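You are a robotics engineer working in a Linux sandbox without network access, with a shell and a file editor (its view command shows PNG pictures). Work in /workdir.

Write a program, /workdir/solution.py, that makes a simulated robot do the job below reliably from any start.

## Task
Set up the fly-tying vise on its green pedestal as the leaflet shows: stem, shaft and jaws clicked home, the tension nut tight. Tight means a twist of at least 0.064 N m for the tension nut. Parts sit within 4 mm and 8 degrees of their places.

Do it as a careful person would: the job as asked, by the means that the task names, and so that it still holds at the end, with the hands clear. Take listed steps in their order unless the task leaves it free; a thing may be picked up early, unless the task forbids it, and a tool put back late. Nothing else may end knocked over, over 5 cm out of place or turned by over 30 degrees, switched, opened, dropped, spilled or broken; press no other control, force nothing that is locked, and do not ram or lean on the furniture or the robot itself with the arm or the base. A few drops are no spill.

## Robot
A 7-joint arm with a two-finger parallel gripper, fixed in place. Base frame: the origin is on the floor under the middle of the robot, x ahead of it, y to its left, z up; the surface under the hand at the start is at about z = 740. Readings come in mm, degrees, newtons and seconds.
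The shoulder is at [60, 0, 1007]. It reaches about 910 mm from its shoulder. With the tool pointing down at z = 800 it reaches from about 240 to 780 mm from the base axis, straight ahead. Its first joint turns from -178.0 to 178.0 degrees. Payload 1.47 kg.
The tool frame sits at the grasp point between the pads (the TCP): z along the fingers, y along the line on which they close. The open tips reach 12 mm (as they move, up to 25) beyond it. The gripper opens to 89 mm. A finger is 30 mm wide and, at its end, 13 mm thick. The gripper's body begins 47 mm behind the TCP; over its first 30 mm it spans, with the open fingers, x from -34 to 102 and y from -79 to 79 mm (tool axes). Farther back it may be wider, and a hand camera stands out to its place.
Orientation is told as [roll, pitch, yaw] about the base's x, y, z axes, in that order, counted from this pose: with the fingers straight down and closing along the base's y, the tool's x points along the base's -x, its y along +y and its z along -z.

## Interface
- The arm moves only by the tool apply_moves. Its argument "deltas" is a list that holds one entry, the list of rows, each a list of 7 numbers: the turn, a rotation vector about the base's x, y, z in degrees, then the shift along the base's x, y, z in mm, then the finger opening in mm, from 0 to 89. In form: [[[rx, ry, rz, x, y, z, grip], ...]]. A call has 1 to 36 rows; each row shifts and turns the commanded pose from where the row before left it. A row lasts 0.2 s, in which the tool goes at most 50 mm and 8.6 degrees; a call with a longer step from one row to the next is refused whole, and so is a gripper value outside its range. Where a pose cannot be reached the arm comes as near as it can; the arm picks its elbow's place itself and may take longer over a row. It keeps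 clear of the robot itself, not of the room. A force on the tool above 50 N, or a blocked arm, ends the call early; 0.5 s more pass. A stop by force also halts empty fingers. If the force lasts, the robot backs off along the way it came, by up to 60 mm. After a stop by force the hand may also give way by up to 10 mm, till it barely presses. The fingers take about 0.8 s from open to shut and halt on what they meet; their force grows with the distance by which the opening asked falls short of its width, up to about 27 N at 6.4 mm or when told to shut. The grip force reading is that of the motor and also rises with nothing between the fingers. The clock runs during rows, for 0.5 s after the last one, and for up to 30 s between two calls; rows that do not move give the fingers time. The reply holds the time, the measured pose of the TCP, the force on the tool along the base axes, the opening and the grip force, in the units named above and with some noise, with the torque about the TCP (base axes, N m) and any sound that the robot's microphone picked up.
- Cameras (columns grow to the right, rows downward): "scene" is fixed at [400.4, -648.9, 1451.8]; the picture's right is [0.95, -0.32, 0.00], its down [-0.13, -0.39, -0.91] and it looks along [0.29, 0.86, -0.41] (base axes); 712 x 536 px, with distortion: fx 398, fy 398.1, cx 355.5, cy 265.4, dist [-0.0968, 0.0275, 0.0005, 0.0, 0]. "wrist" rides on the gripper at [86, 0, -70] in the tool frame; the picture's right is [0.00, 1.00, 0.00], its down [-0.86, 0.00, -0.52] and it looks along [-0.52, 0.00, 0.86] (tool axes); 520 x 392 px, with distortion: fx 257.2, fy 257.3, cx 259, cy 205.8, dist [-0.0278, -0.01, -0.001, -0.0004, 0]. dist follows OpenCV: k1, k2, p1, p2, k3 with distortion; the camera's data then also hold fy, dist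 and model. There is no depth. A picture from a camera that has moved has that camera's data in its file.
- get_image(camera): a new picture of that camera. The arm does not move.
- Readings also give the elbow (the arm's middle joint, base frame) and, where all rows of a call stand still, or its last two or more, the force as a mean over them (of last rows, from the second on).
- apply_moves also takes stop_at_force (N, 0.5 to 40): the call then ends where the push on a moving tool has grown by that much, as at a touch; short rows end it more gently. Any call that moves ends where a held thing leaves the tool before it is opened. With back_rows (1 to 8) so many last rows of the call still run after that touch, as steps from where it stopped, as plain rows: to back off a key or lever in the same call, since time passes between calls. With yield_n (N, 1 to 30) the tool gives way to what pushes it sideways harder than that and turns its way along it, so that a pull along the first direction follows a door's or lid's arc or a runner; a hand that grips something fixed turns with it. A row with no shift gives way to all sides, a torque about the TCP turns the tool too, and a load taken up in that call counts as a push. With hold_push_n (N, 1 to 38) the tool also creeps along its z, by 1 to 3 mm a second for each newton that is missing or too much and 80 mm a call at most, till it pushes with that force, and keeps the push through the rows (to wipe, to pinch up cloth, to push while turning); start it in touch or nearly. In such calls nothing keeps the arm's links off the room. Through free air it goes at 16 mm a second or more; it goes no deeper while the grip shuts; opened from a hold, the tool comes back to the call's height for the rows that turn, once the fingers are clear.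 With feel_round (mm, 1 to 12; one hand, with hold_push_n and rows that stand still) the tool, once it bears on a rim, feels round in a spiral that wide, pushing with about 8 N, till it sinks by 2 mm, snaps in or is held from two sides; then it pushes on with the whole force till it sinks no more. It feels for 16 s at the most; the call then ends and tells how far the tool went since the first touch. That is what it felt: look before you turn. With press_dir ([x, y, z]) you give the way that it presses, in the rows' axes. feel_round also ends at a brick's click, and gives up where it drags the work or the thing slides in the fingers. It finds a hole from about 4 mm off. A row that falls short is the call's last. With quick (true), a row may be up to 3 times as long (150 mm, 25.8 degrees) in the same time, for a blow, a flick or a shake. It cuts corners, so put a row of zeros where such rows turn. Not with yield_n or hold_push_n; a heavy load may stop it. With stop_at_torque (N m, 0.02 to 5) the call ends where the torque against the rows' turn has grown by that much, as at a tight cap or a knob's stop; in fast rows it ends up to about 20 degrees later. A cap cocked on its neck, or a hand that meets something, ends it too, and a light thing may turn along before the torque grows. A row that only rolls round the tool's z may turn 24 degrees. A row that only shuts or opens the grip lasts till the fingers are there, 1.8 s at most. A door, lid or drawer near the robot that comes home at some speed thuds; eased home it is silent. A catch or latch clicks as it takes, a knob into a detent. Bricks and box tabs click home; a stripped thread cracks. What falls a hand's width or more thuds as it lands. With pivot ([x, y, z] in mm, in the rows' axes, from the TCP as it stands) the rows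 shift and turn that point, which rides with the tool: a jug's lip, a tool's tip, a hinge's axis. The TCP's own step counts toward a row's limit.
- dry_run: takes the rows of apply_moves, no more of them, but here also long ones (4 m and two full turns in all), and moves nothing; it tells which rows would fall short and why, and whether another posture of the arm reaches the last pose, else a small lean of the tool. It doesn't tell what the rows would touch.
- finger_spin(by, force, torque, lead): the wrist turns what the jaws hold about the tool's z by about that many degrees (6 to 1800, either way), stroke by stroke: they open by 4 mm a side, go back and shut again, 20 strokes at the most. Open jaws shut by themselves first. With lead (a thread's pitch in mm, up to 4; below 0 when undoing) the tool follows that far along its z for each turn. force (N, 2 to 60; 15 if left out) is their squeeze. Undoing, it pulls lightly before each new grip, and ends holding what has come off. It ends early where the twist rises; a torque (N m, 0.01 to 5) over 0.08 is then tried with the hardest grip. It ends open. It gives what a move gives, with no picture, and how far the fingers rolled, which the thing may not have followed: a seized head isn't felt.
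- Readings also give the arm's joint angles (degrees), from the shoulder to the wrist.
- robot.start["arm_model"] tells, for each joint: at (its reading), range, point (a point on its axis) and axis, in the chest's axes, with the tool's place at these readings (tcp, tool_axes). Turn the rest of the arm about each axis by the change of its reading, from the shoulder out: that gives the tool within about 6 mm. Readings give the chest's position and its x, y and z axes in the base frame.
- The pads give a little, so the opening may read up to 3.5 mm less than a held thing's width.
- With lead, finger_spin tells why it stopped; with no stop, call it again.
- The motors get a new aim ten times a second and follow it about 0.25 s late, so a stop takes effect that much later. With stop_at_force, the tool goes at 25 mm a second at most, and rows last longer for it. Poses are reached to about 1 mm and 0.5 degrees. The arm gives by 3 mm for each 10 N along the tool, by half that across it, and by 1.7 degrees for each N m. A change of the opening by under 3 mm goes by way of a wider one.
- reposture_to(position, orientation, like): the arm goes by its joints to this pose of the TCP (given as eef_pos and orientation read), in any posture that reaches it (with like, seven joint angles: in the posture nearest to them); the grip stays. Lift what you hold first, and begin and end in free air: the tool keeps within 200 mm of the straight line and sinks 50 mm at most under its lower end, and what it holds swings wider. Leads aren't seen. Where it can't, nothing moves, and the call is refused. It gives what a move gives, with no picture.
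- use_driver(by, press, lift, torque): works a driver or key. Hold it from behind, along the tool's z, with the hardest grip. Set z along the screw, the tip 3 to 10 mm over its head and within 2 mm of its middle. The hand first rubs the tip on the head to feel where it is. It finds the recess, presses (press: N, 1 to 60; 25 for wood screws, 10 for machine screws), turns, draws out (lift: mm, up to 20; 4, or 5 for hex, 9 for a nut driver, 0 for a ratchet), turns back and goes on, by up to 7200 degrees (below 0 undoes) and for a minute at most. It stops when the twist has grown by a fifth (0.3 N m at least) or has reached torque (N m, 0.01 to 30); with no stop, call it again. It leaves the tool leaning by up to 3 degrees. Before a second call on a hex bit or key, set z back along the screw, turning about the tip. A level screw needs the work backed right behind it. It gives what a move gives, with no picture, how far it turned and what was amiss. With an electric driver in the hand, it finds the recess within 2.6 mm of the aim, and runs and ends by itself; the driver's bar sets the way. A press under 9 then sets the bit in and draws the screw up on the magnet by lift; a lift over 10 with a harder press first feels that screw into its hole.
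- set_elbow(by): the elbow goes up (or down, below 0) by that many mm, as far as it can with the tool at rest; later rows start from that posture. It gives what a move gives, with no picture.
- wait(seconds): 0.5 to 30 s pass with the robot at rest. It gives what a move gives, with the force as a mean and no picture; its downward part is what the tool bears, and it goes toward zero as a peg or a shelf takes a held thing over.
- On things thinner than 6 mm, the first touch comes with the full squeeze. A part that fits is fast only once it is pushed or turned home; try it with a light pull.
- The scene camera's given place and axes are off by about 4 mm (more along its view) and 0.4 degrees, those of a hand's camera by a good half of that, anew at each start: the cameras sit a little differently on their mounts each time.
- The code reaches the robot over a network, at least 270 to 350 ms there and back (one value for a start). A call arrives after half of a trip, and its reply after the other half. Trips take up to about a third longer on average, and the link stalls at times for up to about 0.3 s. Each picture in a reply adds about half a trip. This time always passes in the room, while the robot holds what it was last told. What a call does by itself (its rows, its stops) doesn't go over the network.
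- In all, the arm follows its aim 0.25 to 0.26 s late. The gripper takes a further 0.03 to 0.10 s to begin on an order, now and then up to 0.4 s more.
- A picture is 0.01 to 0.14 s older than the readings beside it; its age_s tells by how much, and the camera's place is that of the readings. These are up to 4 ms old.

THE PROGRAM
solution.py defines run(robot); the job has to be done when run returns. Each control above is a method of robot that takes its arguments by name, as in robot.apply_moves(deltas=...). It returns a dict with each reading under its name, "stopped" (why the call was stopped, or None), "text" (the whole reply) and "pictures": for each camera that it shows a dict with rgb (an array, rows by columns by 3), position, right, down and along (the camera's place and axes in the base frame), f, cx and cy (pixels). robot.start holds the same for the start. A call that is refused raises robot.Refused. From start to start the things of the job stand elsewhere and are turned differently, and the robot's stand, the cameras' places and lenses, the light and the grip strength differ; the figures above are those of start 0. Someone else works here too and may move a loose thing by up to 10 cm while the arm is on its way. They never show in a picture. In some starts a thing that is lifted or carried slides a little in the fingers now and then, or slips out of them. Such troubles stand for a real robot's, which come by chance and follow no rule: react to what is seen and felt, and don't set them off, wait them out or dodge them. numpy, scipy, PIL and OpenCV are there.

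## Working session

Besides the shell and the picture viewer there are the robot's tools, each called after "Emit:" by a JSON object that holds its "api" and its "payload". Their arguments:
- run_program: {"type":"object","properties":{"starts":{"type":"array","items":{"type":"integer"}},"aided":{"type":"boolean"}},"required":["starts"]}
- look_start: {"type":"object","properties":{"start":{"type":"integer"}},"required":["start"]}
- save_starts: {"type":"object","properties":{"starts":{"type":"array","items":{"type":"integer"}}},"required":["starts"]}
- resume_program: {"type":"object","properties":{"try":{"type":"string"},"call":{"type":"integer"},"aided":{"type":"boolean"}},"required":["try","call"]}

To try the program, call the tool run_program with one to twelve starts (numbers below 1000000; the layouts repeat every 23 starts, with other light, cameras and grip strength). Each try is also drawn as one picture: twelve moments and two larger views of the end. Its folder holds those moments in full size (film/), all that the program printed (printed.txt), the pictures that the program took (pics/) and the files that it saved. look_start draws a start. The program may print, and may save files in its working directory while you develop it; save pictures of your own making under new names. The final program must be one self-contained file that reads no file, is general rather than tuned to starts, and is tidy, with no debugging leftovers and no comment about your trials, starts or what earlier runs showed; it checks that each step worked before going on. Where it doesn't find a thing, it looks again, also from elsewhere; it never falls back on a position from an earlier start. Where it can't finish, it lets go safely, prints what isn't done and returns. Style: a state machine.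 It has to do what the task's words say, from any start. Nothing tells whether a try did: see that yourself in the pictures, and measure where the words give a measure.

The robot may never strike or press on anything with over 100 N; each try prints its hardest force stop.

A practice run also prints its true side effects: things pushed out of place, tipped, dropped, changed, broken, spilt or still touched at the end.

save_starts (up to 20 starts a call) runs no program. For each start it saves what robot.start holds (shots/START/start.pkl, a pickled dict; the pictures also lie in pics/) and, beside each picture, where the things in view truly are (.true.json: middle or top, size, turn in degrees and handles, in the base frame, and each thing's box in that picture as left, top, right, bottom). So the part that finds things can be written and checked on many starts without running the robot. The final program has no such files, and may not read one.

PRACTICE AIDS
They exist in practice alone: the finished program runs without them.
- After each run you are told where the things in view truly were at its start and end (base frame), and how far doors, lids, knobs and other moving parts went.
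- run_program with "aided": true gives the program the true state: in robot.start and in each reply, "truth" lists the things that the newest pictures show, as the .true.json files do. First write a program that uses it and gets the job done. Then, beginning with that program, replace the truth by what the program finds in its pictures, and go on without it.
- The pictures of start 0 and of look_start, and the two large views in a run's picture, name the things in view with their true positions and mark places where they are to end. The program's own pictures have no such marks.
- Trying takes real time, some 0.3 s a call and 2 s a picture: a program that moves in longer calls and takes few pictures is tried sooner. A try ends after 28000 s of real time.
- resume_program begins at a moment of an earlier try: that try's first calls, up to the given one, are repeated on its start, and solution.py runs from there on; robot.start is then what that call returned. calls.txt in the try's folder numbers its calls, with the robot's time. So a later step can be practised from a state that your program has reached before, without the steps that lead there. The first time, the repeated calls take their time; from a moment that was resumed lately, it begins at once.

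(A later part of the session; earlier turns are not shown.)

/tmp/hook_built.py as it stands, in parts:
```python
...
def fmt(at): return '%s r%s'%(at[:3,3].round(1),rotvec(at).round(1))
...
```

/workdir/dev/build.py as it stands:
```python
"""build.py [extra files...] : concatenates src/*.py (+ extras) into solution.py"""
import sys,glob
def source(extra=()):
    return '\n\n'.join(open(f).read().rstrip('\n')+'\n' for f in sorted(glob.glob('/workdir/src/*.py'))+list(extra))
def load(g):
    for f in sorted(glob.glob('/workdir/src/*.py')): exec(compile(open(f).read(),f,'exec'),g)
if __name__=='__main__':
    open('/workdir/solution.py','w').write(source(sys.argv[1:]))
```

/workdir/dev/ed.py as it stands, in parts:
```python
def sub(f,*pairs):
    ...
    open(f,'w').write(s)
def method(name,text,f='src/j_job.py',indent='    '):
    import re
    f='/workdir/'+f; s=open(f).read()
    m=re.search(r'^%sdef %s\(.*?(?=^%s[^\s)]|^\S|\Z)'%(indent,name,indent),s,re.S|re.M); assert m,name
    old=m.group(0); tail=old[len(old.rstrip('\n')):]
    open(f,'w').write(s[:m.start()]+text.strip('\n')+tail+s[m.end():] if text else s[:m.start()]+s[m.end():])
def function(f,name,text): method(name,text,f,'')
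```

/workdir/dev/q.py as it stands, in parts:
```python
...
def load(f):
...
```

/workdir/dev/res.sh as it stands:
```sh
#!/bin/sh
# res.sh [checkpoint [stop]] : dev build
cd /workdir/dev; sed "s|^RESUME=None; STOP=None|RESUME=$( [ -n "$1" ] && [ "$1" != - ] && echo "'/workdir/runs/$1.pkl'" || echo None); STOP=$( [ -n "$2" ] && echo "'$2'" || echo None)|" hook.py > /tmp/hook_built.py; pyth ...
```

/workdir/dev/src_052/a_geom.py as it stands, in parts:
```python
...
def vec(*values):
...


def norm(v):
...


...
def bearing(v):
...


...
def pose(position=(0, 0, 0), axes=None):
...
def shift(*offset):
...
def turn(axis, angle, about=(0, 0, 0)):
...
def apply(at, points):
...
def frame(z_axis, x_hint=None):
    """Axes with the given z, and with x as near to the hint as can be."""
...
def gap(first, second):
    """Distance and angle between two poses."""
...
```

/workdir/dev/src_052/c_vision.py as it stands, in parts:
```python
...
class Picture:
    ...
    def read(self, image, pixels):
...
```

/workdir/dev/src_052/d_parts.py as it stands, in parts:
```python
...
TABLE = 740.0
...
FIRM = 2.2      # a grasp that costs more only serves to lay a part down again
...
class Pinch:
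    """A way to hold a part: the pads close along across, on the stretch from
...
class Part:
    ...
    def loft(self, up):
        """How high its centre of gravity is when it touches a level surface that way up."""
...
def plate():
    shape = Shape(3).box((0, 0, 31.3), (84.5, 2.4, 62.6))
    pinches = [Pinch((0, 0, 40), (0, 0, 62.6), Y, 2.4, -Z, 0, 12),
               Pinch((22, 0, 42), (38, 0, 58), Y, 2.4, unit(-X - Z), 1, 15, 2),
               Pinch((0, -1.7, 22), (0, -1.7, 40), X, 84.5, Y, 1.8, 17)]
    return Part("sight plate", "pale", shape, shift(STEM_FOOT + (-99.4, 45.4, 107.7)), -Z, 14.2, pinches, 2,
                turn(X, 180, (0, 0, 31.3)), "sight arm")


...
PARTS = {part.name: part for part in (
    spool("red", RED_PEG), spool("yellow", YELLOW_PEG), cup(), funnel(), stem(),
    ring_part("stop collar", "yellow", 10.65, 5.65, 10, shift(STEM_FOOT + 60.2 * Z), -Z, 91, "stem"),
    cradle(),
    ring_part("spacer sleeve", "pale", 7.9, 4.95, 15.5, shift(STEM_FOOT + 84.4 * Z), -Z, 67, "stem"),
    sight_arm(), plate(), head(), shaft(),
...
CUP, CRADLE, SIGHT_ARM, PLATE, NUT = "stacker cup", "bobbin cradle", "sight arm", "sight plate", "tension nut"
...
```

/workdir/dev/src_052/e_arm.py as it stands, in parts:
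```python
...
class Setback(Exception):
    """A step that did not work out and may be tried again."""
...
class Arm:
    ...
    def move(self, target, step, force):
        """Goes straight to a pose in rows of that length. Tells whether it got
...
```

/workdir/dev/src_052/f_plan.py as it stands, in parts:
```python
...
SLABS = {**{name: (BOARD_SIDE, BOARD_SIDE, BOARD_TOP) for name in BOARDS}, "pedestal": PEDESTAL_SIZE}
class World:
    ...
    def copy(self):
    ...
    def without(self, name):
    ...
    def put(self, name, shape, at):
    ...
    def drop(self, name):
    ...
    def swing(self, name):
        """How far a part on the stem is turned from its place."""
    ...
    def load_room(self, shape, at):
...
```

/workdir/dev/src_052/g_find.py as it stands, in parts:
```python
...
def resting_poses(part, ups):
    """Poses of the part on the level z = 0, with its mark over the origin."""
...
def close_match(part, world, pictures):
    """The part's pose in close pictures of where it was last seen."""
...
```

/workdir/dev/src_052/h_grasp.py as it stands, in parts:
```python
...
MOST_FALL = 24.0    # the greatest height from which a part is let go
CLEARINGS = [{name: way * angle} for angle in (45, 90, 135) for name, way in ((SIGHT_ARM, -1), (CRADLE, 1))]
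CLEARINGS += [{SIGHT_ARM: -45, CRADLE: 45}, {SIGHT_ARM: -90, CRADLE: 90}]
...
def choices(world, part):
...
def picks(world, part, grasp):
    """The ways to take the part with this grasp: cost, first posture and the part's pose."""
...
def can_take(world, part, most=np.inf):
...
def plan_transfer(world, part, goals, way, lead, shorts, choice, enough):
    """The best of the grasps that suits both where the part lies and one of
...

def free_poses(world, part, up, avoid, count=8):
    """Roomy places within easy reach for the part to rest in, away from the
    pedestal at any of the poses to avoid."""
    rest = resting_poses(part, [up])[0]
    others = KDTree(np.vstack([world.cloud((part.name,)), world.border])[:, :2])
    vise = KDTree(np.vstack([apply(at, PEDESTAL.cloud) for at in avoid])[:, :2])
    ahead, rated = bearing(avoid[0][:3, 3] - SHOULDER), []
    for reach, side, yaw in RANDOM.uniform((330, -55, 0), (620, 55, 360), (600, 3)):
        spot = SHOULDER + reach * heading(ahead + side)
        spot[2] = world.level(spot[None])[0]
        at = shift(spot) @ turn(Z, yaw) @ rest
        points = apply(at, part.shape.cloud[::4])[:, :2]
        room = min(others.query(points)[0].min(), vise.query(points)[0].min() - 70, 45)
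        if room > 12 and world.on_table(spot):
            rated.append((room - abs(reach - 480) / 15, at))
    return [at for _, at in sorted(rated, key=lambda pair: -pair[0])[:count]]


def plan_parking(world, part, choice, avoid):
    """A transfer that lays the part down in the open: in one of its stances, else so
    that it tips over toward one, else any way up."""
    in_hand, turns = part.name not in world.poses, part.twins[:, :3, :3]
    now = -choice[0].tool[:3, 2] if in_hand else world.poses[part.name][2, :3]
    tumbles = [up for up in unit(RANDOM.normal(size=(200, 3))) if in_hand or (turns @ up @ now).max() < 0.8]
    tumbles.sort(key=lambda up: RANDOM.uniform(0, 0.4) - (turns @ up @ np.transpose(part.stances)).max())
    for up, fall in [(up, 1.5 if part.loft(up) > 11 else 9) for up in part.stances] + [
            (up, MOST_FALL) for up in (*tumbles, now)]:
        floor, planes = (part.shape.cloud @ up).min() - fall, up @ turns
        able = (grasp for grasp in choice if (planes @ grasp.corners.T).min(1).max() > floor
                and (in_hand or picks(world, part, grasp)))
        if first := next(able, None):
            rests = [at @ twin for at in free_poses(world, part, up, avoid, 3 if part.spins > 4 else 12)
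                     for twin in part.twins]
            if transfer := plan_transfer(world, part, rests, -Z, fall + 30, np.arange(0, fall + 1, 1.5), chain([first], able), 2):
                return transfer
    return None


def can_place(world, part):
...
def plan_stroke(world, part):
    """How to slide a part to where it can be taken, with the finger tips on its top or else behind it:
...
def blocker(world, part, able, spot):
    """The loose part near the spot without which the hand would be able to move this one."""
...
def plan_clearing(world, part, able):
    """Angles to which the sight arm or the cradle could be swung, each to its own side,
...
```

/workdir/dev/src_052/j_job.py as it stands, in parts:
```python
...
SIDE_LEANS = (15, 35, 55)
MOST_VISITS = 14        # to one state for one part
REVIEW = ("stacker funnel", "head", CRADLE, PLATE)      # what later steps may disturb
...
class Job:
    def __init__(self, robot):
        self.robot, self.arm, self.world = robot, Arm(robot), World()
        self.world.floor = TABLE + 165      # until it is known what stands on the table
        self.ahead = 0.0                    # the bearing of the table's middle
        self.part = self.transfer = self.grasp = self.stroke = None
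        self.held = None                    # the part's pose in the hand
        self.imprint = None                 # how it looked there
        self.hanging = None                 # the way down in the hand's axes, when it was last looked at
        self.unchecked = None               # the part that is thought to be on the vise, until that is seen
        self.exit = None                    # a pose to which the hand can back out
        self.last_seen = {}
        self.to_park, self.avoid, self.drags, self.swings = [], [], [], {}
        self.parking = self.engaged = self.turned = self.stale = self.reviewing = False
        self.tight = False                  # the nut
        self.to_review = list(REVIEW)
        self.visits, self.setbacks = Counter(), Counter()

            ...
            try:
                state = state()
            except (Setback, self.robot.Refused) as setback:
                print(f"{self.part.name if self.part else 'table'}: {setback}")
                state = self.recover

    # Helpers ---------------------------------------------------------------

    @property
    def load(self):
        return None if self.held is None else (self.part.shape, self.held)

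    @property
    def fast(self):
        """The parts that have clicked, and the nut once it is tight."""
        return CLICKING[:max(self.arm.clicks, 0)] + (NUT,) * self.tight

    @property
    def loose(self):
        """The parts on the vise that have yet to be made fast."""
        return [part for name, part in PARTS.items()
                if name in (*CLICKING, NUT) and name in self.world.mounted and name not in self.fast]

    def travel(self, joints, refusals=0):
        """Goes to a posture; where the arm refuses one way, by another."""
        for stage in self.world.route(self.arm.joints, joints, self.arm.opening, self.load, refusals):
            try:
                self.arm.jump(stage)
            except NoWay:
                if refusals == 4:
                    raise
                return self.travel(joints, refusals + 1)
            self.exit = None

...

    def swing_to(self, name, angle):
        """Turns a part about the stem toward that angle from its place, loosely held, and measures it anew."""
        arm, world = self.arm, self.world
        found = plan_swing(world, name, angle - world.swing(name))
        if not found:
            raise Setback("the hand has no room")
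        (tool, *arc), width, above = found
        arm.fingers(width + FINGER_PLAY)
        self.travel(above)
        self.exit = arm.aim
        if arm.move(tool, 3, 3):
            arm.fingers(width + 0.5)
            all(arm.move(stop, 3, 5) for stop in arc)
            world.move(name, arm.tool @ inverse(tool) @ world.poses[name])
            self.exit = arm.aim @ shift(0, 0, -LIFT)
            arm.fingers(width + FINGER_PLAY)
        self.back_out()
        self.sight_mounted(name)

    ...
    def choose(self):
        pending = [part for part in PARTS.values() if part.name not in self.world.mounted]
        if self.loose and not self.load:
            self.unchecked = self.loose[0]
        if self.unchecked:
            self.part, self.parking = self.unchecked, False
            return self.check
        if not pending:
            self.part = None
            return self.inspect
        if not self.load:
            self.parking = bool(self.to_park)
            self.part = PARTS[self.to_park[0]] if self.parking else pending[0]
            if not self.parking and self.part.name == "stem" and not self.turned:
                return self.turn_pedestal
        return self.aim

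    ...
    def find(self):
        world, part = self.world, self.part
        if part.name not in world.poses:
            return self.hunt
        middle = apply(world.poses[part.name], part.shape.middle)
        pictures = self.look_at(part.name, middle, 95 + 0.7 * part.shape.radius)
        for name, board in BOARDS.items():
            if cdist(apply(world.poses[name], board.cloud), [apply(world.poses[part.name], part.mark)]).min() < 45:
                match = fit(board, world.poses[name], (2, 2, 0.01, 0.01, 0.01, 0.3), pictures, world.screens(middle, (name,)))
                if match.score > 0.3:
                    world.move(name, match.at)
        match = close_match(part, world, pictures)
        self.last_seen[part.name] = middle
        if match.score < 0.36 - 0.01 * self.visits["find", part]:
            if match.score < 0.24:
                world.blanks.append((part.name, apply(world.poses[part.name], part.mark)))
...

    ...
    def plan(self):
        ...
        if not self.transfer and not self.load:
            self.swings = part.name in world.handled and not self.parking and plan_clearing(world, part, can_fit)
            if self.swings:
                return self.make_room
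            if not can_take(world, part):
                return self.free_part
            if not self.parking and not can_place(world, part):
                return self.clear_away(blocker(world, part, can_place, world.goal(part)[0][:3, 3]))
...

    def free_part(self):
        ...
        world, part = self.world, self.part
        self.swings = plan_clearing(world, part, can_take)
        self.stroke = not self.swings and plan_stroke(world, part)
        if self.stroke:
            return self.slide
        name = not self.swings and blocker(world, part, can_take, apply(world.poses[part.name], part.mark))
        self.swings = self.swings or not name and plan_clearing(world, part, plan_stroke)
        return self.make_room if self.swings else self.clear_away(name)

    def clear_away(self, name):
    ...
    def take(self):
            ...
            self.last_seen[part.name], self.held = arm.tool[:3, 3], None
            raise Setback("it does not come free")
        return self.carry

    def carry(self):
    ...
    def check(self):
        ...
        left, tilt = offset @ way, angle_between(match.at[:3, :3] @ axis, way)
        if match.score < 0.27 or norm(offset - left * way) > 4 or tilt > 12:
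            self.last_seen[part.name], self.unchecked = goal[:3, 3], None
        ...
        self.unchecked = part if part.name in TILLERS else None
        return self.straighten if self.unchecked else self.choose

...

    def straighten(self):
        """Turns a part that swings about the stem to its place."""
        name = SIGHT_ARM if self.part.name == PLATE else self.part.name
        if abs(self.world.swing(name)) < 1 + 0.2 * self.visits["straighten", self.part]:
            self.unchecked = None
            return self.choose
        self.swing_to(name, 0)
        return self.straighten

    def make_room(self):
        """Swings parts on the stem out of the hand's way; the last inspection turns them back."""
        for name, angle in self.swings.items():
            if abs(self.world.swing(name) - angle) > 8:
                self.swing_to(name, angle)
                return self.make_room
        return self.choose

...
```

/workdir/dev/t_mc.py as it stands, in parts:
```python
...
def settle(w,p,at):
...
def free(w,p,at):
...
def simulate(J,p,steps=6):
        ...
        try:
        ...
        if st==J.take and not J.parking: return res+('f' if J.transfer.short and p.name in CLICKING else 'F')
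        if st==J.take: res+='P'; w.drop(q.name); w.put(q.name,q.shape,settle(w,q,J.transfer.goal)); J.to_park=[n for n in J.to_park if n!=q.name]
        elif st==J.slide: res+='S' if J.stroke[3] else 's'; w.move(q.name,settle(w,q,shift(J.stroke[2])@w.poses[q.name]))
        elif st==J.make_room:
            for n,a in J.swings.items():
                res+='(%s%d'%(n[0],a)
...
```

```bash
cd /workdir/dev; cat > /tmp/e1.py <<'E'
exec(open('/workdir/dev/ed.py').read())
sub('src/d_parts.py',
'''               Pinch((0, -1.7, 22), (0, -1.7, 40), X, 84.5, Y, 1.8, 17)]
''','''               Pinch((0, -0.8, 22), (0, -0.8, 40), X, 84.5, Y, 1.2, 17, 6),
               Pinch((0, -1.7, 22), (0, -1.7, 40), X, 84.5, Y, FIRM + 0.4, 17),
               Pinch((-9, -1.7, 31.3), (9, -1.7, 31.3), Z, 62.6, Y, FIRM, 17)]
''',
'''turn(X, 180, (0, 0, 31.3)), "sight arm")''','''turn(X, 180, (0, 0, 31.3)), "sight arm", stances=(Y,))''')
sub('src/h_grasp.py',
'for angle in (45, 90, 135) for name','for angle in (0, 45, 90, 135) for name',
'''def plan_parking(world''','''def ledge_poses(world, part, up):
    """Places for a flat part across a corner of a board or the pedestal, where its ends stand free."""
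    others, rest, poses = world.without(part.name), resting_poses(part, [up])[0], []
    rest = turn(Z, -bearing(rest[:3, 0])) @ rest
    for (name, (length, width, top)), x, y in product(SLABS.items(), (1, -1), (1, -1)):
        corner = world.poses[name] @ pose((x * (length / 2 - 11), y * (width / 2 - 11), 0), frame(Z, (x, -y, 0)))
        there, at = others.copy(), shift((TABLE + top - corner[2, 3]) * Z) @ corner @ rest
        there.put(part.name, part.shape, at)
        if others.load_room(part.shape, shift(7 * Z) @ at) > 3 and can_take(there, part, FIRM):
            poses.append(at)
    return poses


def plan_parking(world''',
'''            rests = [at @ twin for at in free_poses(world, part, up, avoid, 3 if part.spins > 4 else 12)
                     for twin in part.twins]
''','''            places = ledge_poses(world, part, up) if part.loft(up) < 1.5 else free_poses(world, part, up, avoid)
            rests = [at @ twin for at in places for twin in part.twins]
''',
'def free_poses(world, part, up, avoid, count=8):','def free_poses(world, part, up, avoid):',
'key=lambda pair: -pair[0])[:count]]','key=lambda pair: -pair[0])[:3 if part.spins > 4 else 12]]',
'''                (in_hand or picks''' if 0 else '''            if transfer := plan_transfer(world, part, rests, -Z, fall + 30, np.arange(0, fall + 1, 1.5), chain([first], able), 2):
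''','''            shorts = np.arange(0, fall + 1, 1.5)
            if transfer := plan_transfer(world, part, rests, -Z, fall + 30, shorts, chain([first], able), 2):
''')
sub('src/j_job.py',
'MOST_VISITS = 14 ','MOST_VISITS = 24 ',
'''        self.to_park, self.avoid, self.drags, self.swings = [], [], [], {}
''','''        self.swings = {}                    # the angles at which parts on the stem are wanted for now
        self.to_park, self.avoid, self.drags = [], [], []
''',
'''    def travel(self, joints''','''    @property
    def in_the_way(self):
        """The parts on the stem that have yet to be swung to where they are wanted."""
        return [name for name, angle in self.swings.items()
                if name in self.world.mounted and abs(self.world.swing(name) - angle) > 8]

    def travel(self, joints''',
'''            return self.check
        if not pending:''','''            return self.check
        if self.in_the_way and not self.load:
            return self.make_room
        if not pending:''',
'match.score < 0.36 - 0.01 * self.visits["find", part]:','match.score < max(0.36 - 0.01 * self.visits["find", part], 0.26):',
'''            self.swings = part.name in world.handled and not self.parking and plan_clearing(world, part, can_fit)
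            if self.swings:
                return self.make_room
''','''            if part.name in world.handled and not self.parking and self.want_room(can_fit):
                return self.make_room
''',
'if not self.parking and not can_place(world, part):','if not self.parking and not any(self.swings.values()) and not can_place(world, part):',
'''        self.swings = plan_clearing(world, part, can_take)
        self.stroke = not self.swings and plan_stroke(world, part)
        if self.stroke:
            return self.slide
        name = not self.swings and blocker(world, part, can_take, apply(world.poses[part.name], part.mark))
        self.swings = self.swings or not name and plan_clearing(world, part, plan_stroke)
        return self.make_room if self.swings else self.clear_away(name)
''','''        if self.want_room(can_take):
            return self.make_room
        self.stroke = plan_stroke(world, part)
        if self.stroke:
            return self.slide
        name = blocker(world, part, can_take, apply(world.poses[part.name], part.mark))
        return self.make_room if not name and self.want_room(plan_stroke) else self.clear_away(name)
''',
'''    def swing_to(self''','''    def want_room(self, able):
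        """Tells whether the hand would be able to move the part with others swung aside, and notes how."""
        swings = plan_clearing(self.world, self.part, able)
        self.swings.update(swings)
        return bool(swings)

    def swing_to(self''',
'''            raise Setback("it does not come free")
''','''            raise Setback("it does not come free")
        self.swings = dict.fromkeys(self.swings, 0)
''',
'if match.score < 0.27 or norm(offset - left * way) > 4 or tilt > 12:','if match.score < 0.27 or norm(offset - left * way) > (3 if part.name == PLATE else 4) or tilt > 12:')
method('straighten','''
    def straighten(self):
        """Turns a part that swings about the stem to its place."""
        name = SIGHT_ARM if self.part.name == PLATE else self.part.name
        angle = abs(self.world.swing(name))
        self.swings.pop(name, None)
        if angle < 1 + 0.2 * self.visits["straighten", self.part]:
            self.unchecked = None
            return self.choose
        self.swing_to(name, 0)
        return self.check if angle > 10 else self.straighten
''')
method('make_room','''
    def make_room(self):
        """Swings a part on the stem out of the hand's way, or back again."""
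        name = self.in_the_way[0]
        self.swing_to(name, self.swings[name])
        return self.make_room if self.in_the_way else self.choose
''')
E
python /tmp/e1.py; sed -i 's/for n,a in J.swings.items():/for n,a in list(J.swings.items()):/' t_mc.py; python - <<'E'
import re
s=open('/workdir/dev/t_mc.py').read()
s=s.replace("""        if st==J.take: res+='P'; w.drop(q.name); w.put(q.name,q.shape,settle(w,q,J.transfer.goal));""","""        if st==J.take: res+='P'; w.drop(q.name); w.put(q.name,q.shape,settle(w,q,J.transfer.goal)); [w.move(n,turn(Z,-w.swing(n),w.poses['stem'][:3,3])@w.poses[n]) for n in J.swings]; J.swings={};""")
open('/workdir/dev/t_mc.py','w').write(s)
E
export OMP_NUM_THREADS=1; time python t_mc.py 14 "sight plate"
```

```text
sight plate 0 [0. 0. 1.] F F F F F F F F F F F F F F (4s)
sight plate 1 [-1.  0.  0.] F F F F (s-135...)F F F F F F F (s-90..)F F F (25s)
sight plate 2 [-0.  1. -0.] P(s-90..)F P(s-90..)F P(s-90..)F P(s-45.)F (s-45.)P(s-90..)F P(s-90..)F P(s-45.)F P(s-90..)F PPF P(s-90..)F P(b90..)F P(s-45.)F P(s-45.)F P(s-90..)F (93s)
real	2m4.176s
user	2m2.182s
sys	0m0.868s
```

```bash
cd /workdir/runs; for s in 144 148 156; do echo $s; grep -n "DROP.*plate\|SETBACK.*plate" 052_start$s/log.txt | cut -c1-110 | head -5; ls 052_start$s/ck* | sed 's/.*ck//; s/.pkl//' | awk '$1>600 && $1<1130' | tr '\n' ' '; echo; done; cd ../dev; ./res.sh 052_start144/ck0828 "sight plate"
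```

```text
144
1:TO_DROP ['crank', 'head', 'jaws', 'sight plate', 'stop collar', 'washer', 'yellow spool']
711:DROP 709 sight plate f 0.38 from [385. 564. 936.]
833:! SETBACK 827 carry sight plate it slipped out of the fingers
891:! SETBACK 883 carry sight plate it slipped out of the fingers
982:! SETBACK 980 take sight plate the fingers closed to 76.5 mm instead of 84.5
0616 0656 0677 0714 0800 0829 0919 0983 1068 1104 
148
1:TO_DROP ['crank', 'jaws', 'sight plate', 'tension nut']
579:DROP 554 sight plate f 0.48 from [469. -18. 965.]
692:! SETBACK 659 carry sight plate the arm refused a move (it found no way there; nothing moved)
797:! SETBACK 750 carry sight plate it slipped out of the fingers
0621 0695 0787 0857 0919 1024 1058 1075 1114 
156
1:TO_DROP ['jaws', 'shaft', 'sight plate', 'stacker funnel', 'tension nut', 'washer', 'yellow spool']
917:DROP 878 sight plate f 0.05 from [257. 638. 903.]
1083:! SETBACK 1040 carry sight plate it slipped out of the fingers
1171:! SETBACK 1123 free_part sight plate the hand has no room for it
1232:! SETBACK 1193 free_part sight plate the hand has no room for it
0628 0647 0688 0716 0762 0787 0820 0842 0883 1005 1042 
RESUME='/workdir/runs/052_start144/ck0828.pkl'; STOP='sight plate'
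```

```bash
cd /workdir/dev; ./res.sh 052_start144/ck0829 "sight plate"
```

```text
RESUME='/workdir/runs/052_start144/ck0829.pkl'; STOP='sight plate'
```

Emit:
{"api": "resume_program", "payload": {"try": "052_start144", "call": 829, "aided": true}}

```text
start 144: the program ran to its end; ended at 1895 s after 251 calls; force stops 0; side effects: none; picture: runs/053_start144/film.png
truly, at the start (base frame, mm): vise pedestal middle [502.0, 327.0, 759.0], turned -64.0 degrees; thread spool middle [349.0, 383.0, 754.0], turned -37.0 degrees; thread spool middle [296.0, 329.0, 754.0], turned -89.0 degrees; stacker cup middle [355.0, 203.0, 756.0], turned -13.0 degrees; stacker funnel middle [602.0, 393.0, 758.0], turned 153.0 degrees; stop collar middle [413.0, 244.0, 745.0], turned 23.0 degrees; bobbin cradle middle [255.0, 697.0, 784.0], turned -44.0 degrees; spacer sleeve middle [198.0, 593.0, 756.0], turned -131.0 degrees; sight plate arm middle [400.0, 709.0, 751.0], turned 47.0 degrees; sight plate middle [283.0, 608.0, 779.0], turned -45.0 degrees; vise head middle [616.0, 201.0, 769.0], turned -125.0 degrees; friction washer middle [286.0, 242.0, 742.0], turned -140.0 degrees; crank handle middle [436.0, 153.0, 746.0], turned 103.0 degrees; vise stem middle [223.0, 654.0, 824.0], turned -45.0 degrees; rotary shaft middle [722.0, 126.0, 770.0], turned -125.0 degrees; tension nut middle [585.0, 70.0, 761.0], turned -35.0 degrees
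truly, at the end (base frame, mm): vise pedestal middle [502.0, 327.0, 759.0], turned -64.0 degrees; thread spool middle [462.0, 332.0, 770.0], turned -38.0 degrees; thread spool middle [479.0, 296.0, 770.0], turned -93.0 degrees; stacker cup middle [446.0, 369.0, 772.0], turned 12.0 degrees; stacker funnel middle [446.0, 369.0, 782.0], turned 161.0 degrees; stop collar middle [540.0, 289.0, 821.0], turned 73.0 degrees; bobbin cradle middle [476.0, 260.0, 869.0], turned 25.0 degrees; spacer sleeve middle [540.0, 289.0, 849.0], turned -149.0 degrees; sight plate arm middle [534.0, 348.0, 865.0], turned -64.0 degrees; sight plate middle [535.0, 402.0, 891.0], turned 116.0 degrees; vise head middle [616.0, 201.0, 769.0], turned -125.0 degrees; friction washer middle [286.0, 242.0, 742.0], turned -140.0 degrees; crank handle middle [436.0, 153.0, 746.0], turned 103.0 degrees; vise stem middle [540.0, 290.0, 832.0], turned -65.0 degrees; rotary shaft middle [722.0, 126.0, 770.0], turned -125.0 degrees; tension nut middle [585.0, 70.0, 761.0], turned -35.0 degrees
sight plate: the fingers closed to 76.1 mm instead of 84.5
sight plate: it slipped out of the fingers
sight plate: it slipped out of the fingers
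calls 1080 t 1894 cpu 70 real 315
```

```bash
cd /workdir/dev; grep "plan \|SETBACK\|close \|swings\|^> .*\(lay_down\|slot_in\|take\|make_room\)\|measure sight\|slid" ../runs/053_start144/log.txt | grep -v "^> .* plan" | sed 's/  */ /g' | cut -c1-170; W=150 ./v.sh 053_start144 "take sight" 50 | grep -v "^ measure\|close\|board" | head -50
```

```text
 measure sight arm 0.60 moved [ 0.2 -0.1 -0.1] [-0.2 0. 2.8] rel [-0.5 -0.3 1. ] r[-0.9 -3.2 6.7] err [-1. -0.7 -0.4] 3
 measure sight arm 0.73 moved [ 0.5 -0.6 1.1] [-0. 0.5 0. ] rel [ 0.2 -0.1 2.1] r[-1.3 -3. 6.7] err [-0.5 -1.3 0.8] 3
 close sight plate 0.71 [479.4 593.8 741.3] r[ 87.4 -23.2 -23.5] moved [0.7 0.3 2.4] up [-0. 1. 0.01] h 0.0 err [0.8 0.6 0.5] 3
 plan park g2.7 c3.4 lean 0/0 short 0.0 w 84.5 [ 0. -13.7 31. ] r[-69.3 -69.3 -69.3] up [-0. -1. -0.] 4s
> 873 take sight plate cpu 24
 measure sight plate 0.71 moved [-0.1 0.1 -3.1] [-0.2 0.1 -0.2] err [ 0.6 0.7 -2.4] 1
! SETBACK 881 take sight plate the fingers closed to 76.1 mm instead of 84.5
! SETBACK 883 recover sight plate it slipped out of the fingers
 measure sight arm 0.65 moved [-0.1 0.1 -0.2] [-0.3 -0. 0.3] rel [ 0.1 -0.2 1.9] r[-1.4 -3.2 7.1] err [-0.2 -2.1 0.3] 3
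 measure sight arm 0.72 moved [-0.9 1.4 -0.2] [ 0.3 -0.1 -0. ] rel [-1.5 -0.3 1.7] r[-1.2 -2.9 7. ] err [-1. -0.8 0.4] 3
 close sight plate 0.72 [478.5 592.7 741.2] r[ 87.3 -23.2 -23.5] moved [-0.8 -1.1 0.1] up [-0. 1. 0.01] h 0.0 err [-0.1 0.6 0.5] 3
 plan park g2.9 c4.2 lean 1/0 short 0.0 w 84.5 [ 0. -13.7 36. ] r[-69.3 -69.3 -69.3] up [-0. -1. -0.] 3s
> 913 take sight plate cpu 32
 measure sight plate 0.73 moved [ 0.5 0.7 -0.4] [-0.1 0.1 -0.1] err [0.4 1.3 0.2] 1
! SETBACK 928 carry sight plate it slipped out of the fingers
 measure sight arm 0.53 moved [ 0.1 -0.2 -0.2] [-0.2 0. 0.6] rel [-1.2 -0.3 1.5] r[-1.3 -3.1 7.7] err [-0.9 0.1 0. ] 3
 measure sight arm 0.65 moved [-0.2 -0.8 0. ] [ 0.1 0.1 -0.2] rel [-0.6 -0.8 1.5] r[-1.4 -2.9 7.5] err [-0.9 -0.6 0.2] 3
 close sight plate 0.64 [701.2 276.7 743.4] r[85.3 0.2 -4.7] moved [-0.8 -1.1 1.2] up [-0.05 1. 0.08] h 0.0 err [-0.3 0.6 1. ] 3
 plan fit g1.4 c1.8 lean 3/83 short 0 w 84.5 [ 0. -11.9 32. ] r[-72.9 -72.9 -66.8] up [ 0. -0. 1.] 0s
> 990 take sight plate cpu 58
 measure sight plate 0.67 moved [-0.5 0.3 -2.5] [ 0.2 -0.1 -0. ] err [-0.8 0.8 -1.6] 1
 slid False true [-0.3 0. 1.3] 0.65
> 1009 slot_in sight plate cpu 60
 measure sight arm 0.68 moved [ 0.5 -0.5 0.2] [-0.4 -0.5 -0.8] rel [ 0.1 -0.6 1.7] r[-1.1 -3.5 6.7] err [-0.1 -1. -0.1] 3
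 measure sight plate 0.68 moved [-0.9 1. 0.3] [-0. 0.1 0.4] rel [ -6.1 -12.8 -5. ] r[-1.2 -3.5 7.1] err [-0. -0.3 -1.1] 3
 measure sight arm 0.71 moved [ 0.7 -0.3 -0.9] [-0.2 -0.5 0.3] rel [ 0.4 -0.3 1.4] r[-1. -3.8 0.3] err [ 0.6 -1.2 -0.6] 3
 879 {saf: 4, sum: [-0.2, -0.2, -40.0], n: 14, grip: 89.0} [464.8, 565.4, 761.4] F [0.6, -0.2, -0.2] op 88.8 
 880 {saf: 2, sum: [-0.0, -0.0, -9.4], n: 14, grip: 89.0} [463.5, 567.1, 753.8] F [-0.3, -0.1, 0.5] op 88.8 stopped in row 14: touch; the commanded po
 883 {saf: 8, sum: [-0.7, -1.2, 41.3], n: 9, grip: 77.5} [464.3, 567.8, 762.2] F [0.8, 1.0, 0.2] op 80.0 stopped in row 4: the held thing left the too
! SETBACK 883 recover sight plate it slipped out of the fingers
 plan park g2.9 c4.2 lean 1/0 short 0.0 w 84.5 [ 0. -13.7 36. ] r[-69.3 -69.3 -69.3] up [-0. -1. -0.] 3s
 920 {saf: 4, sum: [-0.2, -0.3, -40.0], n: 14, grip: 89.0} [461.0, 561.7, 759.8] F [-0.8, -0.4, 0.4] op 89.0 
 921 {saf: 2, sum: [-0.0, -0.0, -9.4], n: 14, grip: 89.0} [461.0, 561.5, 752.2] F [-0.6, 0.0, 0.7] op 89.0 stopped in row 14: touch; the commanded pos
 925 {saf: 8, sum: [0.0, 0.0, 45.0], n: 16} [461.9, 561.0, 797.2] F [0.5, 0.0, -1.3] op 84.0 
 928 repos [668.1, 247.5, 910.1] F [-0.2, -0.1, -0.2] op 16.6 heard: thud | stopped: the held thing left the tool; 
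! SETBACK 928 carry sight plate it slipped out of the fingers
> 930 survey sight plate cpu 32
 stock 15 missing [] True
 plan fit g1.4 c1.8 lean 3/83 short 0 w 84.5 [ 0. -11.9 32. ] r[-72.9 -72.9 -66.8] up [ 0. -0. 1.] 0s
 995 {saf: 4, sum: [-2.1, 0.3, -39.9], n: 14, grip: 89.0} [700.8, 244.7, 762.4] F [0.2, -0.1, -0.4] op 88.7 
 996 {saf: 2, sum: [-0.3, 0.0, -9.5], n: 14, grip: 89.0} [701.6, 246.1, 754.7] F [-0.3, -0.4, -0.5] op 88.7 stopped in row 14: touch; the commanded po
 1000 {saf: 8, sum: [0.0, 0.0, 45.0], n: 16} [701.0, 244.9, 799.7] F [0.1, -0.3, 0.9] op 84.1 left -79.9 side [-179.1 117.9 -7.3] 
 slid False true [-0.3 0. 1.3] 0.65
> 1009 slot_in sight plate cpu 60
 1011 {push: 4, n: 21} [514.2, 395.3, 892.6] F [-1.1, -1.1, 3.1] op 84.1 left 0.6 side [ 0.1 -0.5 0. ] 
 1012 {push: 4, n: 4} [514.2, 395.3, 892.5] F [-0.4, -0.5, 3.4] op 84.1 left 0.6 side [ 0.1 -0.5 0. ] 
 1013 {push: 1, n: 4} [514.1, 395.2, 892.7] F [-0.4, -0.3, 2.2] op 84.1 left 1.0 side [ 0.6 -0.8 0. ] 
 1015 {saf: 8, sum: [-37.7, -24.0, 5.2], n: 10, grip: 89.0} [476.6, 369.8, 897.8] F [-0.8, 0.7, 0.4] op 88.7 
> 1015 check sight plate cpu 60
> 1055 straighten sight plate cpu 66
 1061 {saf: 3, sum: [0.0, -0.0, -45.0], n: 16, grip: 19.6} [524.6, 397.9, 886.4] F [0.4, 0.3, -0.1] op 20.0 
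 1063 {saf: 5, sum: [6.4, 0.7, 0.0], n: 3, grip: 11.1} [531.3, 398.7, 885.6] F [-0.5, -0.9, 0.2] op 11.2 
 1064 {saf: 5, sum: [6.5, 0.4, 0.0], n: 3, grip: 11.1} [537.2, 400.2, 887.0] F [-0.4, -0.4, 0.2] op 11.2 
 1066 {saf: 8, sum: [0.0, 0.0, 45.0], n: 10, grip: 19.6} [538.8, 399.1, 929.8] F [0.1, -0.2, 0.2] op 19.3 
> 1080 straighten sight plate cpu 70
```

```bash
cd /workdir/dev; export OMP_NUM_THREADS=1; ls ../runs/053_start144/*.pkl; cat > /tmp/t1.py <<'E'
exec(open('q.py').read())
f=sorted(glob.glob('/workdir/runs/053_start144/p*find*'))[0]
J,P,_=load(f); w=J.world; p=PARTS[PLATE]
m=close_match(p,w,P); w.put(PLATE,p.shape,m.at); print(fmt(m.at))
for g in choices(w,p):
    k=picks(w,p,g)
    if k: print(g.width,'%.2f'%g.cost,fmt(g.tool),[round(x[0],2) for x in k])
t=time.time(); L_=ledge_poses(w,p,Y); print([fmt(a) for a in L_],time.time()-t)
for g in [g for g in choices(w,p) if picks(w,p,g)][:8]:
    print(g.width,[ (lambda T:T and (round(T.cost,2),T.short))(plan_transfer(w,p,[a@t for t in p.twins],-Z,39,np.arange(0,10,1.5),[g],0)) for a in L_])
E
python /tmp/t1.py
```

```text
../runs/053_start144/ck0830.pkl
../runs/053_start144/ck0884.pkl
../runs/053_start144/ck0962.pkl
../runs/053_start144/ck1015.pkl
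../runs/053_start144/ck1080.pkl
../runs/053_start144/p0859_hunt.pkl
../runs/053_start144/p0873_find_sight_plate.pkl
../runs/053_start144/p0913_find_sight_plate.pkl
../runs/053_start144/p0962_survey.pkl
../runs/053_start144/p0990_find_sight_plate.pkl
[479.4 593.8 741.3] r[ 87.4 -23.2 -23.5]
84.5 2.69 [  0.  -13.7  31. ] r[-69.3 -69.3 -69.3] [np.float64(1.31)]
84.5 2.86 [  0.  -13.7  26. ] r[-69.3 -69.3 -69.3] [np.float64(1.45)]
84.5 2.86 [  0.  -13.7  36. ] r[-69.3 -69.3 -69.3] [np.float64(1.24)]
['[416.1 520.  749.2] r[ 69.3 -69.3 -69.3]', '[829.1 113.2 749.2] r[ 73.5 -62.3 -62.3]', '[660.6 -46.6 749.2] r[89.8  7.4  7.4]'] 2.271099328994751
84.5 [(np.float64(3.42), np.float64(0.0)), None, (np.float64(3.41), np.float64(0.0))]
84.5 [(np.float64(3.65), np.float64(0.0)), None, (np.float64(3.64), np.float64(0.0))]
84.5 [(np.float64(3.55), np.float64(0.0)), None, (np.float64(3.54), np.float64(0.0))]
```

```bash
cd /workdir/dev; cat > /tmp/e2.py <<'E'
exec(open('/workdir/dev/ed.py').read())
function('src/h_grasp.py','ledge_poses','''
def ledge_poses(world, part, up):
    """The nearest place for a flat part across a corner of a board or the pedestal, where its ends stand free."""
    others, rest = world.without(part.name), resting_poses(part, [up])[0]
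    rest, now = turn(Z, -bearing(rest[:3, 0])) @ rest, world.poses.get(part.name, world.poses["pedestal"])
    corners = [shift((TABLE + top - world.poses[name][2, 3]) * Z) @ world.poses[name]
               @ pose((x * (length / 2 - 11), y * (width / 2 - 11), 0), frame(Z, vec(x, -y, 0))) @ rest
               for (name, (length, width, top)), x, y in product(SLABS.items(), (1, -1), (1, -1))]
    for at in sorted(corners, key=lambda at: gap(at, now)[0]):
        there = others.copy()
        there.put(part.name, part.shape, at)
        if others.load_room(part.shape, shift(7 * Z) @ at) > 3 and can_take(there, part, FIRM):
            return [at]
    return []
''')
E
python /tmp/e2.py; export OMP_NUM_THREADS=1; python /tmp/t1.py | tail -4; ./res.sh 052_start144/ck0829 "sight plate"
```

```text
['[416.1 520.  749.2] r[ 69.3 -69.3 -69.3]'] 0.30823802947998047
84.5 [(np.float64(3.42), np.float64(0.0))]
84.5 [(np.float64(3.65), np.float64(0.0))]
84.5 [(np.float64(3.55), np.float64(0.0))]
RESUME='/workdir/runs/052_start144/ck0829.pkl'; STOP='sight plate'
```

Emit:
{"api": "resume_program", "payload": {"try": "052_start144", "call": 829, "aided": true}}

```text
start 144: the program ran to its end; ended at 1789 s after 187 calls; force stops 0; side effects: none; picture: runs/054_start144/film.png
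truly, at the start (base frame, mm): vise pedestal middle [502.0, 327.0, 759.0], turned -64.0 degrees; thread spool middle [349.0, 383.0, 754.0], turned -37.0 degrees; thread spool middle [296.0, 329.0, 754.0], turned -89.0 degrees; stacker cup middle [355.0, 203.0, 756.0], turned -13.0 degrees; stacker funnel middle [602.0, 393.0, 758.0], turned 153.0 degrees; stop collar middle [413.0, 244.0, 745.0], turned 23.0 degrees; bobbin cradle middle [255.0, 697.0, 784.0], turned -44.0 degrees; spacer sleeve middle [198.0, 593.0, 756.0], turned -131.0 degrees; sight plate arm middle [400.0, 709.0, 751.0], turned 47.0 degrees; sight plate middle [283.0, 608.0, 779.0], turned -45.0 degrees; vise head middle [616.0, 201.0, 769.0], turned -125.0 degrees; friction washer middle [286.0, 242.0, 742.0], turned -140.0 degrees; crank handle middle [436.0, 153.0, 746.0], turned 103.0 degrees; vise stem middle [223.0, 654.0, 824.0], turned -45.0 degrees; rotary shaft middle [722.0, 126.0, 770.0], turned -125.0 degrees; tension nut middle [585.0, 70.0, 761.0], turned -35.0 degrees
truly, at the end (base frame, mm): vise pedestal middle [502.0, 327.0, 759.0], turned -64.0 degrees; thread spool middle [462.0, 332.0, 770.0], turned -38.0 degrees; thread spool middle [479.0, 296.0, 770.0], turned -93.0 degrees; stacker cup middle [446.0, 369.0, 772.0], turned 12.0 degrees; stacker funnel middle [446.0, 369.0, 782.0], turned 161.0 degrees; stop collar middle [540.0, 289.0, 821.0], turned 73.0 degrees; bobbin cradle middle [476.0, 260.0, 869.0], turned 25.0 degrees; spacer sleeve middle [540.0, 289.0, 849.0], turned -149.0 degrees; sight plate arm middle [536.0, 348.0, 865.0], turned -66.0 degrees; sight plate middle [539.0, 402.0, 891.0], turned -65.0 degrees; friction washer middle [286.0, 242.0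, 742.0], turned -140.0 degrees; crank handle middle [436.0, 153.0, 746.0], turned 103.0 degrees; vise stem middle [540.0, 290.0, 832.0], turned -65.0 degrees; rotary shaft middle [722.0, 126.0, 770.0], turned -125.0 degrees; leaflet middle [687.0, 534.0, 873.0], turned -46.0 degrees; head parts board middle [637.0, 82.0, 764.0], turned -35.0 degrees
sight plate: it slipped out of the fingers
calls 1016 t 1789 cpu 50 real 253
```

```bash
cd /workdir/dev; W=170 ./v.sh 054_start144 "close sight" 70 | grep -v "measure \(ped\|sight arm\)\|board" | head -60; grep -A12 "> .* carry" ../runs/054_start144/log.txt | head -20 | cut -c1-170
```

```text
 close sight plate 0.63 [448. 539.6 742.1] r[ 29.9 111.2 110.3] moved [0.4 0.4 2.7] up [ 0.01 1. -0.01] h 0.0 err [0.5 0.8 0.8] 3
 plan park g2.7 c3.4 lean 1/0 short 0.0 w 84.5 [ 0. -13.7 31. ] r[-69.3 -69.3 -69.3] up [-0. -1. -0.] 4s
 measure sight plate 0.72 moved [ 0.4 0. -2.5] [-0.3 0.1 -0.1] err [ 0.9 0.8 -1.5] 1
 879 {saf: 4, sum: [-0.4, -0.2, -40.0], n: 14, grip: 89.0} [463.3, 566.1, 760.8] F [-0.8, 0.7, 0.2] op 88.9 
 880 {saf: 2, sum: [-0.1, -0.0, -9.4], n: 14, grip: 89.0} [463.2, 566.9, 752.0] F [-0.8, -0.1, 1.1] op 88.9 stopped in row 14: touch; the commanded pose now lies on the r
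 884 {saf: 8, sum: [0.0, 0.0, 45.0], n: 16} [465.1, 568.5, 797.7] F [0.0, 0.4, 0.0] op 84.0 
 slid True true [ 0.3 -0. -0.5] 0.38 -> 0.77 [0. 0. 0.6] [ 0. -1.5 0. ]
 plan park g2.7 c2.7 lean -1/2 short 0.0 w 84.5 [ 0. -13.4 30.1] r[-68.2 -68.2 -70. ] up [-0. -1. -0.] 1s
 slid False true [ 0.2 -0.1 0.2] 0.99
> 889 lay_down sight plate cpu 25
 890 {saf: 3, sum: [0.0, 0.0, -42.0], n: 29} [383.8, 521.5, 764.2] F [-0.3, 0.9, 0.0] op 84.0 stopped in row 29: touch; the commanded pose now lies on the row's line, as 
 891 {push: 1, n: 4} [384.2, 519.7, 775.5] F [0.3, 0.6, 0.1] op 0.1 stopped in row 4: the held thing left the tool; 
! SETBACK 891 let_go sight plate it slipped out of the fingers
 894 {saf: 8, sum: [-1.8, -0.6, 25.3], n: 6, grip: 9.1} [381.8, 520.7, 801.4] F [-0.4, -0.1, 0.1] op 10.1 
 measure bobbin cradle 0.54 moved [0.1 0. 0. ] [-0. 0. 0.7] rel [-0.4 0.2 -1.4] r[ 2.6 -1.9 90.7] err [ 0.4 0.6 -1. ] 3
> 913 hunt sight plate cpu 29
 hunt ['sight plate'] ['[354.4 546.9 748.8] r[69.3 75.4 61.9]']
 close sight plate 0.67 [353.7 546.9 751.3] r[69.3 75.5 62. ] moved [-0.7 0. 2.5] up [-0.1 0.99 -0.1 ] h 0.0 err [-0.2 0.4 0.3] 3
 plan fit g1.4 c1.7 lean 6/83 short 0 w 84.5 [ 0. -12. 32.] r[-72.9 -72.9 -66.8] up [ 0. -0. 1.] 1s
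 measure sight plate 0.70 moved [ 0.9 -0.1 -2.1] [ 0.1 0.6 -0.1] err [ 0.8 0.4 -1.5] 1
 937 {saf: 4, sum: [-0.4, -3.9, -39.8], n: 14, grip: 89.0} [384.0, 547.2, 765.4] F [0.2, 0.6, 0.2] op 88.8 
 938 {saf: 2, sum: [-0.0, -0.5, -9.6], n: 14, grip: 89.0} [385.9, 547.1, 758.1] F [0.2, -0.4, 0.0] op 88.8 stopped in row 14: touch; the commanded pose now lies on the ro
 942 {saf: 8, sum: [0.0, 0.0, 45.0], n: 16} [385.3, 547.6, 801.6] F [-1.3, -0.5, -0.4] op 83.8 left -61.8 side [ 107.1 -151.9 8.9] 
 slid False true [-0. -0.2 0.9] 0.54
> 949 slot_in sight plate cpu 40
 951 {push: 4, n: 21} [514.1, 393.7, 891.7] F [0.1, -1.0, 4.4] op 83.8 left -0.1 side [-0.3 -0.3 0. ] 
 952 {push: 1, n: 4} [514.9, 393.2, 891.3] F [-0.4, -0.2, 1.7] op 83.8 left 0.9 side [-0.2 -0.1 0. ] 
 954 {saf: 8, sum: [-37.6, -24.2, 5.4], n: 10, grip: 89.0} [475.9, 369.7, 897.2] F [0.2, 0.2, 0.3] op 88.7 
> 954 check sight plate cpu 40
 measure sight plate 0.68 moved [0.2 0.8 0.9] [-0.8 0.7 -0.1] rel [ -5.3 -12.5 -4.7] r[-2.8 -3.6 7.2] err [-0.1 0.7 -0.8] 3
> 994 straighten sight plate cpu 46
 998 {saf: 3, sum: [-0.0, 0.0, -45.0], n: 15, grip: 11.4} [546.0, 370.3, 924.4] F [-0.1, -1.0, -0.8] op 11.2 
 1000 {saf: 5, sum: [5.2, -0.5, 0.0], n: 2, grip: 2.9} [550.1, 369.8, 924.2] F [-0.7, -1.7, 1.5] op 2.4 
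 1001 {saf: 5, sum: [5.2, -0.9, 0.0], n: 2, grip: 2.9} [555.1, 368.6, 923.6] F [-1.1, -1.6, 0.6] op 2.4 
 1003 {saf: 8, sum: [0.0, 0.0, 45.0], n: 10, grip: 11.4} [554.6, 368.9, 967.6] F [-0.2, -0.8, 0.0] op 10.7 
> 1016 straighten sight plate cpu 50
> 884 carry sight plate cpu 21
   885 repos  t 1559.8 [441.5, 537.4, 797.7] F [-0.5, 0.6, -0.9] op 84.0 
   886 repos  t 1561.9 [383.7, 519.8, 800.6] F [0.4, 0.4, 1.1] op 84.0 
 slid True true [ 0.3 -0.  -0.5] 0.38 -> 0.77 [0.  0.  0.6] [ 0.  -1.5  0. ]
> 887 plan sight plate cpu 22
 plan park g2.7 c2.7 lean -1/2 short 0.0 w 84.5 [  0.  -13.4  30.1] r[-68.2 -68.2 -70. ] up [-0. -1. -0.] 1s
> 887 carry sight plate cpu 23
   888 repos  t 1566.0 [383.6, 519.9, 802.4] F [0.5, -0.8, 0.1] op 84.0 
 slid False true [ 0.2 -0.1  0.2] 0.99
> 889 lay_down sight plate cpu 25
   890 apply {stop_at_force: 3, sum: [0.0, 0.0, -42.0], n: 29, grip: 0.0} t 1574.4 [383.8, 521.5, 764.2] F [-0.3, 0.9, 0.0] op 84.0 stopped in row 29: the force on the to
> 890 let_go sight plate cpu 25
   891 apply {hold_push_n: 1, sum: [0.0, 0.0, 0.0], n: 4, grip: 0.0} t 1576.7 [384.2, 519.7, 775.5] F [0.3, 0.6, 0.1] op 0.1 stopped in row 4: the held thing left the too
! SETBACK 891 let_go sight plate it slipped out of the fingers
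> 891 recover sight plate cpu 25
   892 wait {seconds: 0.5} t 1578.0 [384.7, 521.0, 776.6] F [0.2, 0.0, -0.3] op 0.1 
   893 apply {sum: [0.0, 0.0, 0.0], n: 1, grip: 9.1} t 1579.6 [384.7, 521.0, 776.6] F [0.2, 0.3, 0.2] op 10.1 
   894 apply {stop_at_force: 8, sum: [-1.8, -0.6, 25.3], n: 6, grip: 9.1} t 1581.6 [381.8, 520.7, 801.4] F [-0.4, -0.1, 0.1] op 10.1 
> 894 choose sight plate cpu 25
--
```

```bash
cd /workdir/dev; cat > /tmp/e3.py <<'E'
exec(open('/workdir/dev/ed.py').read())
sub('src/h_grasp.py',
'''            places = ledge_poses(world, part, up) if part.loft(up) < 1.5 else free_poses(world, part, up, avoid)
''','''            flat = part.loft(up) < 1.5      # so barely held that a touch would knock it out of the fingers
            places = ledge_poses(world, part, up) if flat else free_poses(world, part, up, avoid)
''','np.arange(0, fall + 1, 1.5)','np.arange(3 * flat, fall + 1, 1.5)')
E
python /tmp/e3.py; ./res.sh 052_start144/ck0829 "sight plate"
```

```text
RESUME='/workdir/runs/052_start144/ck0829.pkl'; STOP='sight plate'
```

Emit:
{"api": "resume_program", "payload": {"try": "052_start144", "call": 829, "aided": true}}

```text
start 144: the program ran to its end; ended at 1816 s after 207 calls; force stops 0; side effects: none; picture: runs/055_start144/film.png
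truly, at the start (base frame, mm): vise pedestal middle [502.0, 327.0, 759.0], turned -64.0 degrees; thread spool middle [349.0, 383.0, 754.0], turned -37.0 degrees; thread spool middle [296.0, 329.0, 754.0], turned -89.0 degrees; stacker cup middle [355.0, 203.0, 756.0], turned -13.0 degrees; stacker funnel middle [602.0, 393.0, 758.0], turned 153.0 degrees; stop collar middle [413.0, 244.0, 745.0], turned 23.0 degrees; bobbin cradle middle [255.0, 697.0, 784.0], turned -44.0 degrees; spacer sleeve middle [198.0, 593.0, 756.0], turned -131.0 degrees; sight plate arm middle [400.0, 709.0, 751.0], turned 47.0 degrees; sight plate middle [283.0, 608.0, 779.0], turned -45.0 degrees; vise head middle [616.0, 201.0, 769.0], turned -125.0 degrees; friction washer middle [286.0, 242.0, 742.0], turned -140.0 degrees; crank handle middle [436.0, 153.0, 746.0], turned 103.0 degrees; vise stem middle [223.0, 654.0, 824.0], turned -45.0 degrees; rotary shaft middle [722.0, 126.0, 770.0], turned -125.0 degrees; tension nut middle [585.0, 70.0, 761.0], turned -35.0 degrees
truly, at the end (base frame, mm): vise pedestal middle [502.0, 327.0, 759.0], turned -64.0 degrees; thread spool middle [462.0, 332.0, 770.0], turned -38.0 degrees; thread spool middle [479.0, 296.0, 770.0], turned -93.0 degrees; stacker cup middle [446.0, 369.0, 772.0], turned 12.0 degrees; stacker funnel middle [446.0, 369.0, 782.0], turned 161.0 degrees; stop collar middle [540.0, 289.0, 821.0], turned 73.0 degrees; bobbin cradle middle [476.0, 260.0, 869.0], turned 25.0 degrees; spacer sleeve middle [540.0, 289.0, 849.0], turned -148.0 degrees; sight plate arm middle [535.0, 348.0, 865.0], turned -65.0 degrees; sight plate middle [536.0, 401.0, 891.0], turned -65.0 degrees; vise head middle [616.0, 201.0, 769.0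], turned -125.0 degrees; friction washer middle [286.0, 242.0, 742.0], turned -140.0 degrees; crank handle middle [436.0, 153.0, 746.0], turned 103.0 degrees; vise stem middle [540.0, 290.0, 832.0], turned -65.0 degrees; rotary shaft middle [722.0, 126.0, 770.0], turned -125.0 degrees; tension nut middle [585.0, 70.0, 761.0], turned -35.0 degrees
sight plate: it slipped out of the fingers
calls 1036 t 1815 cpu 52 real 246
```

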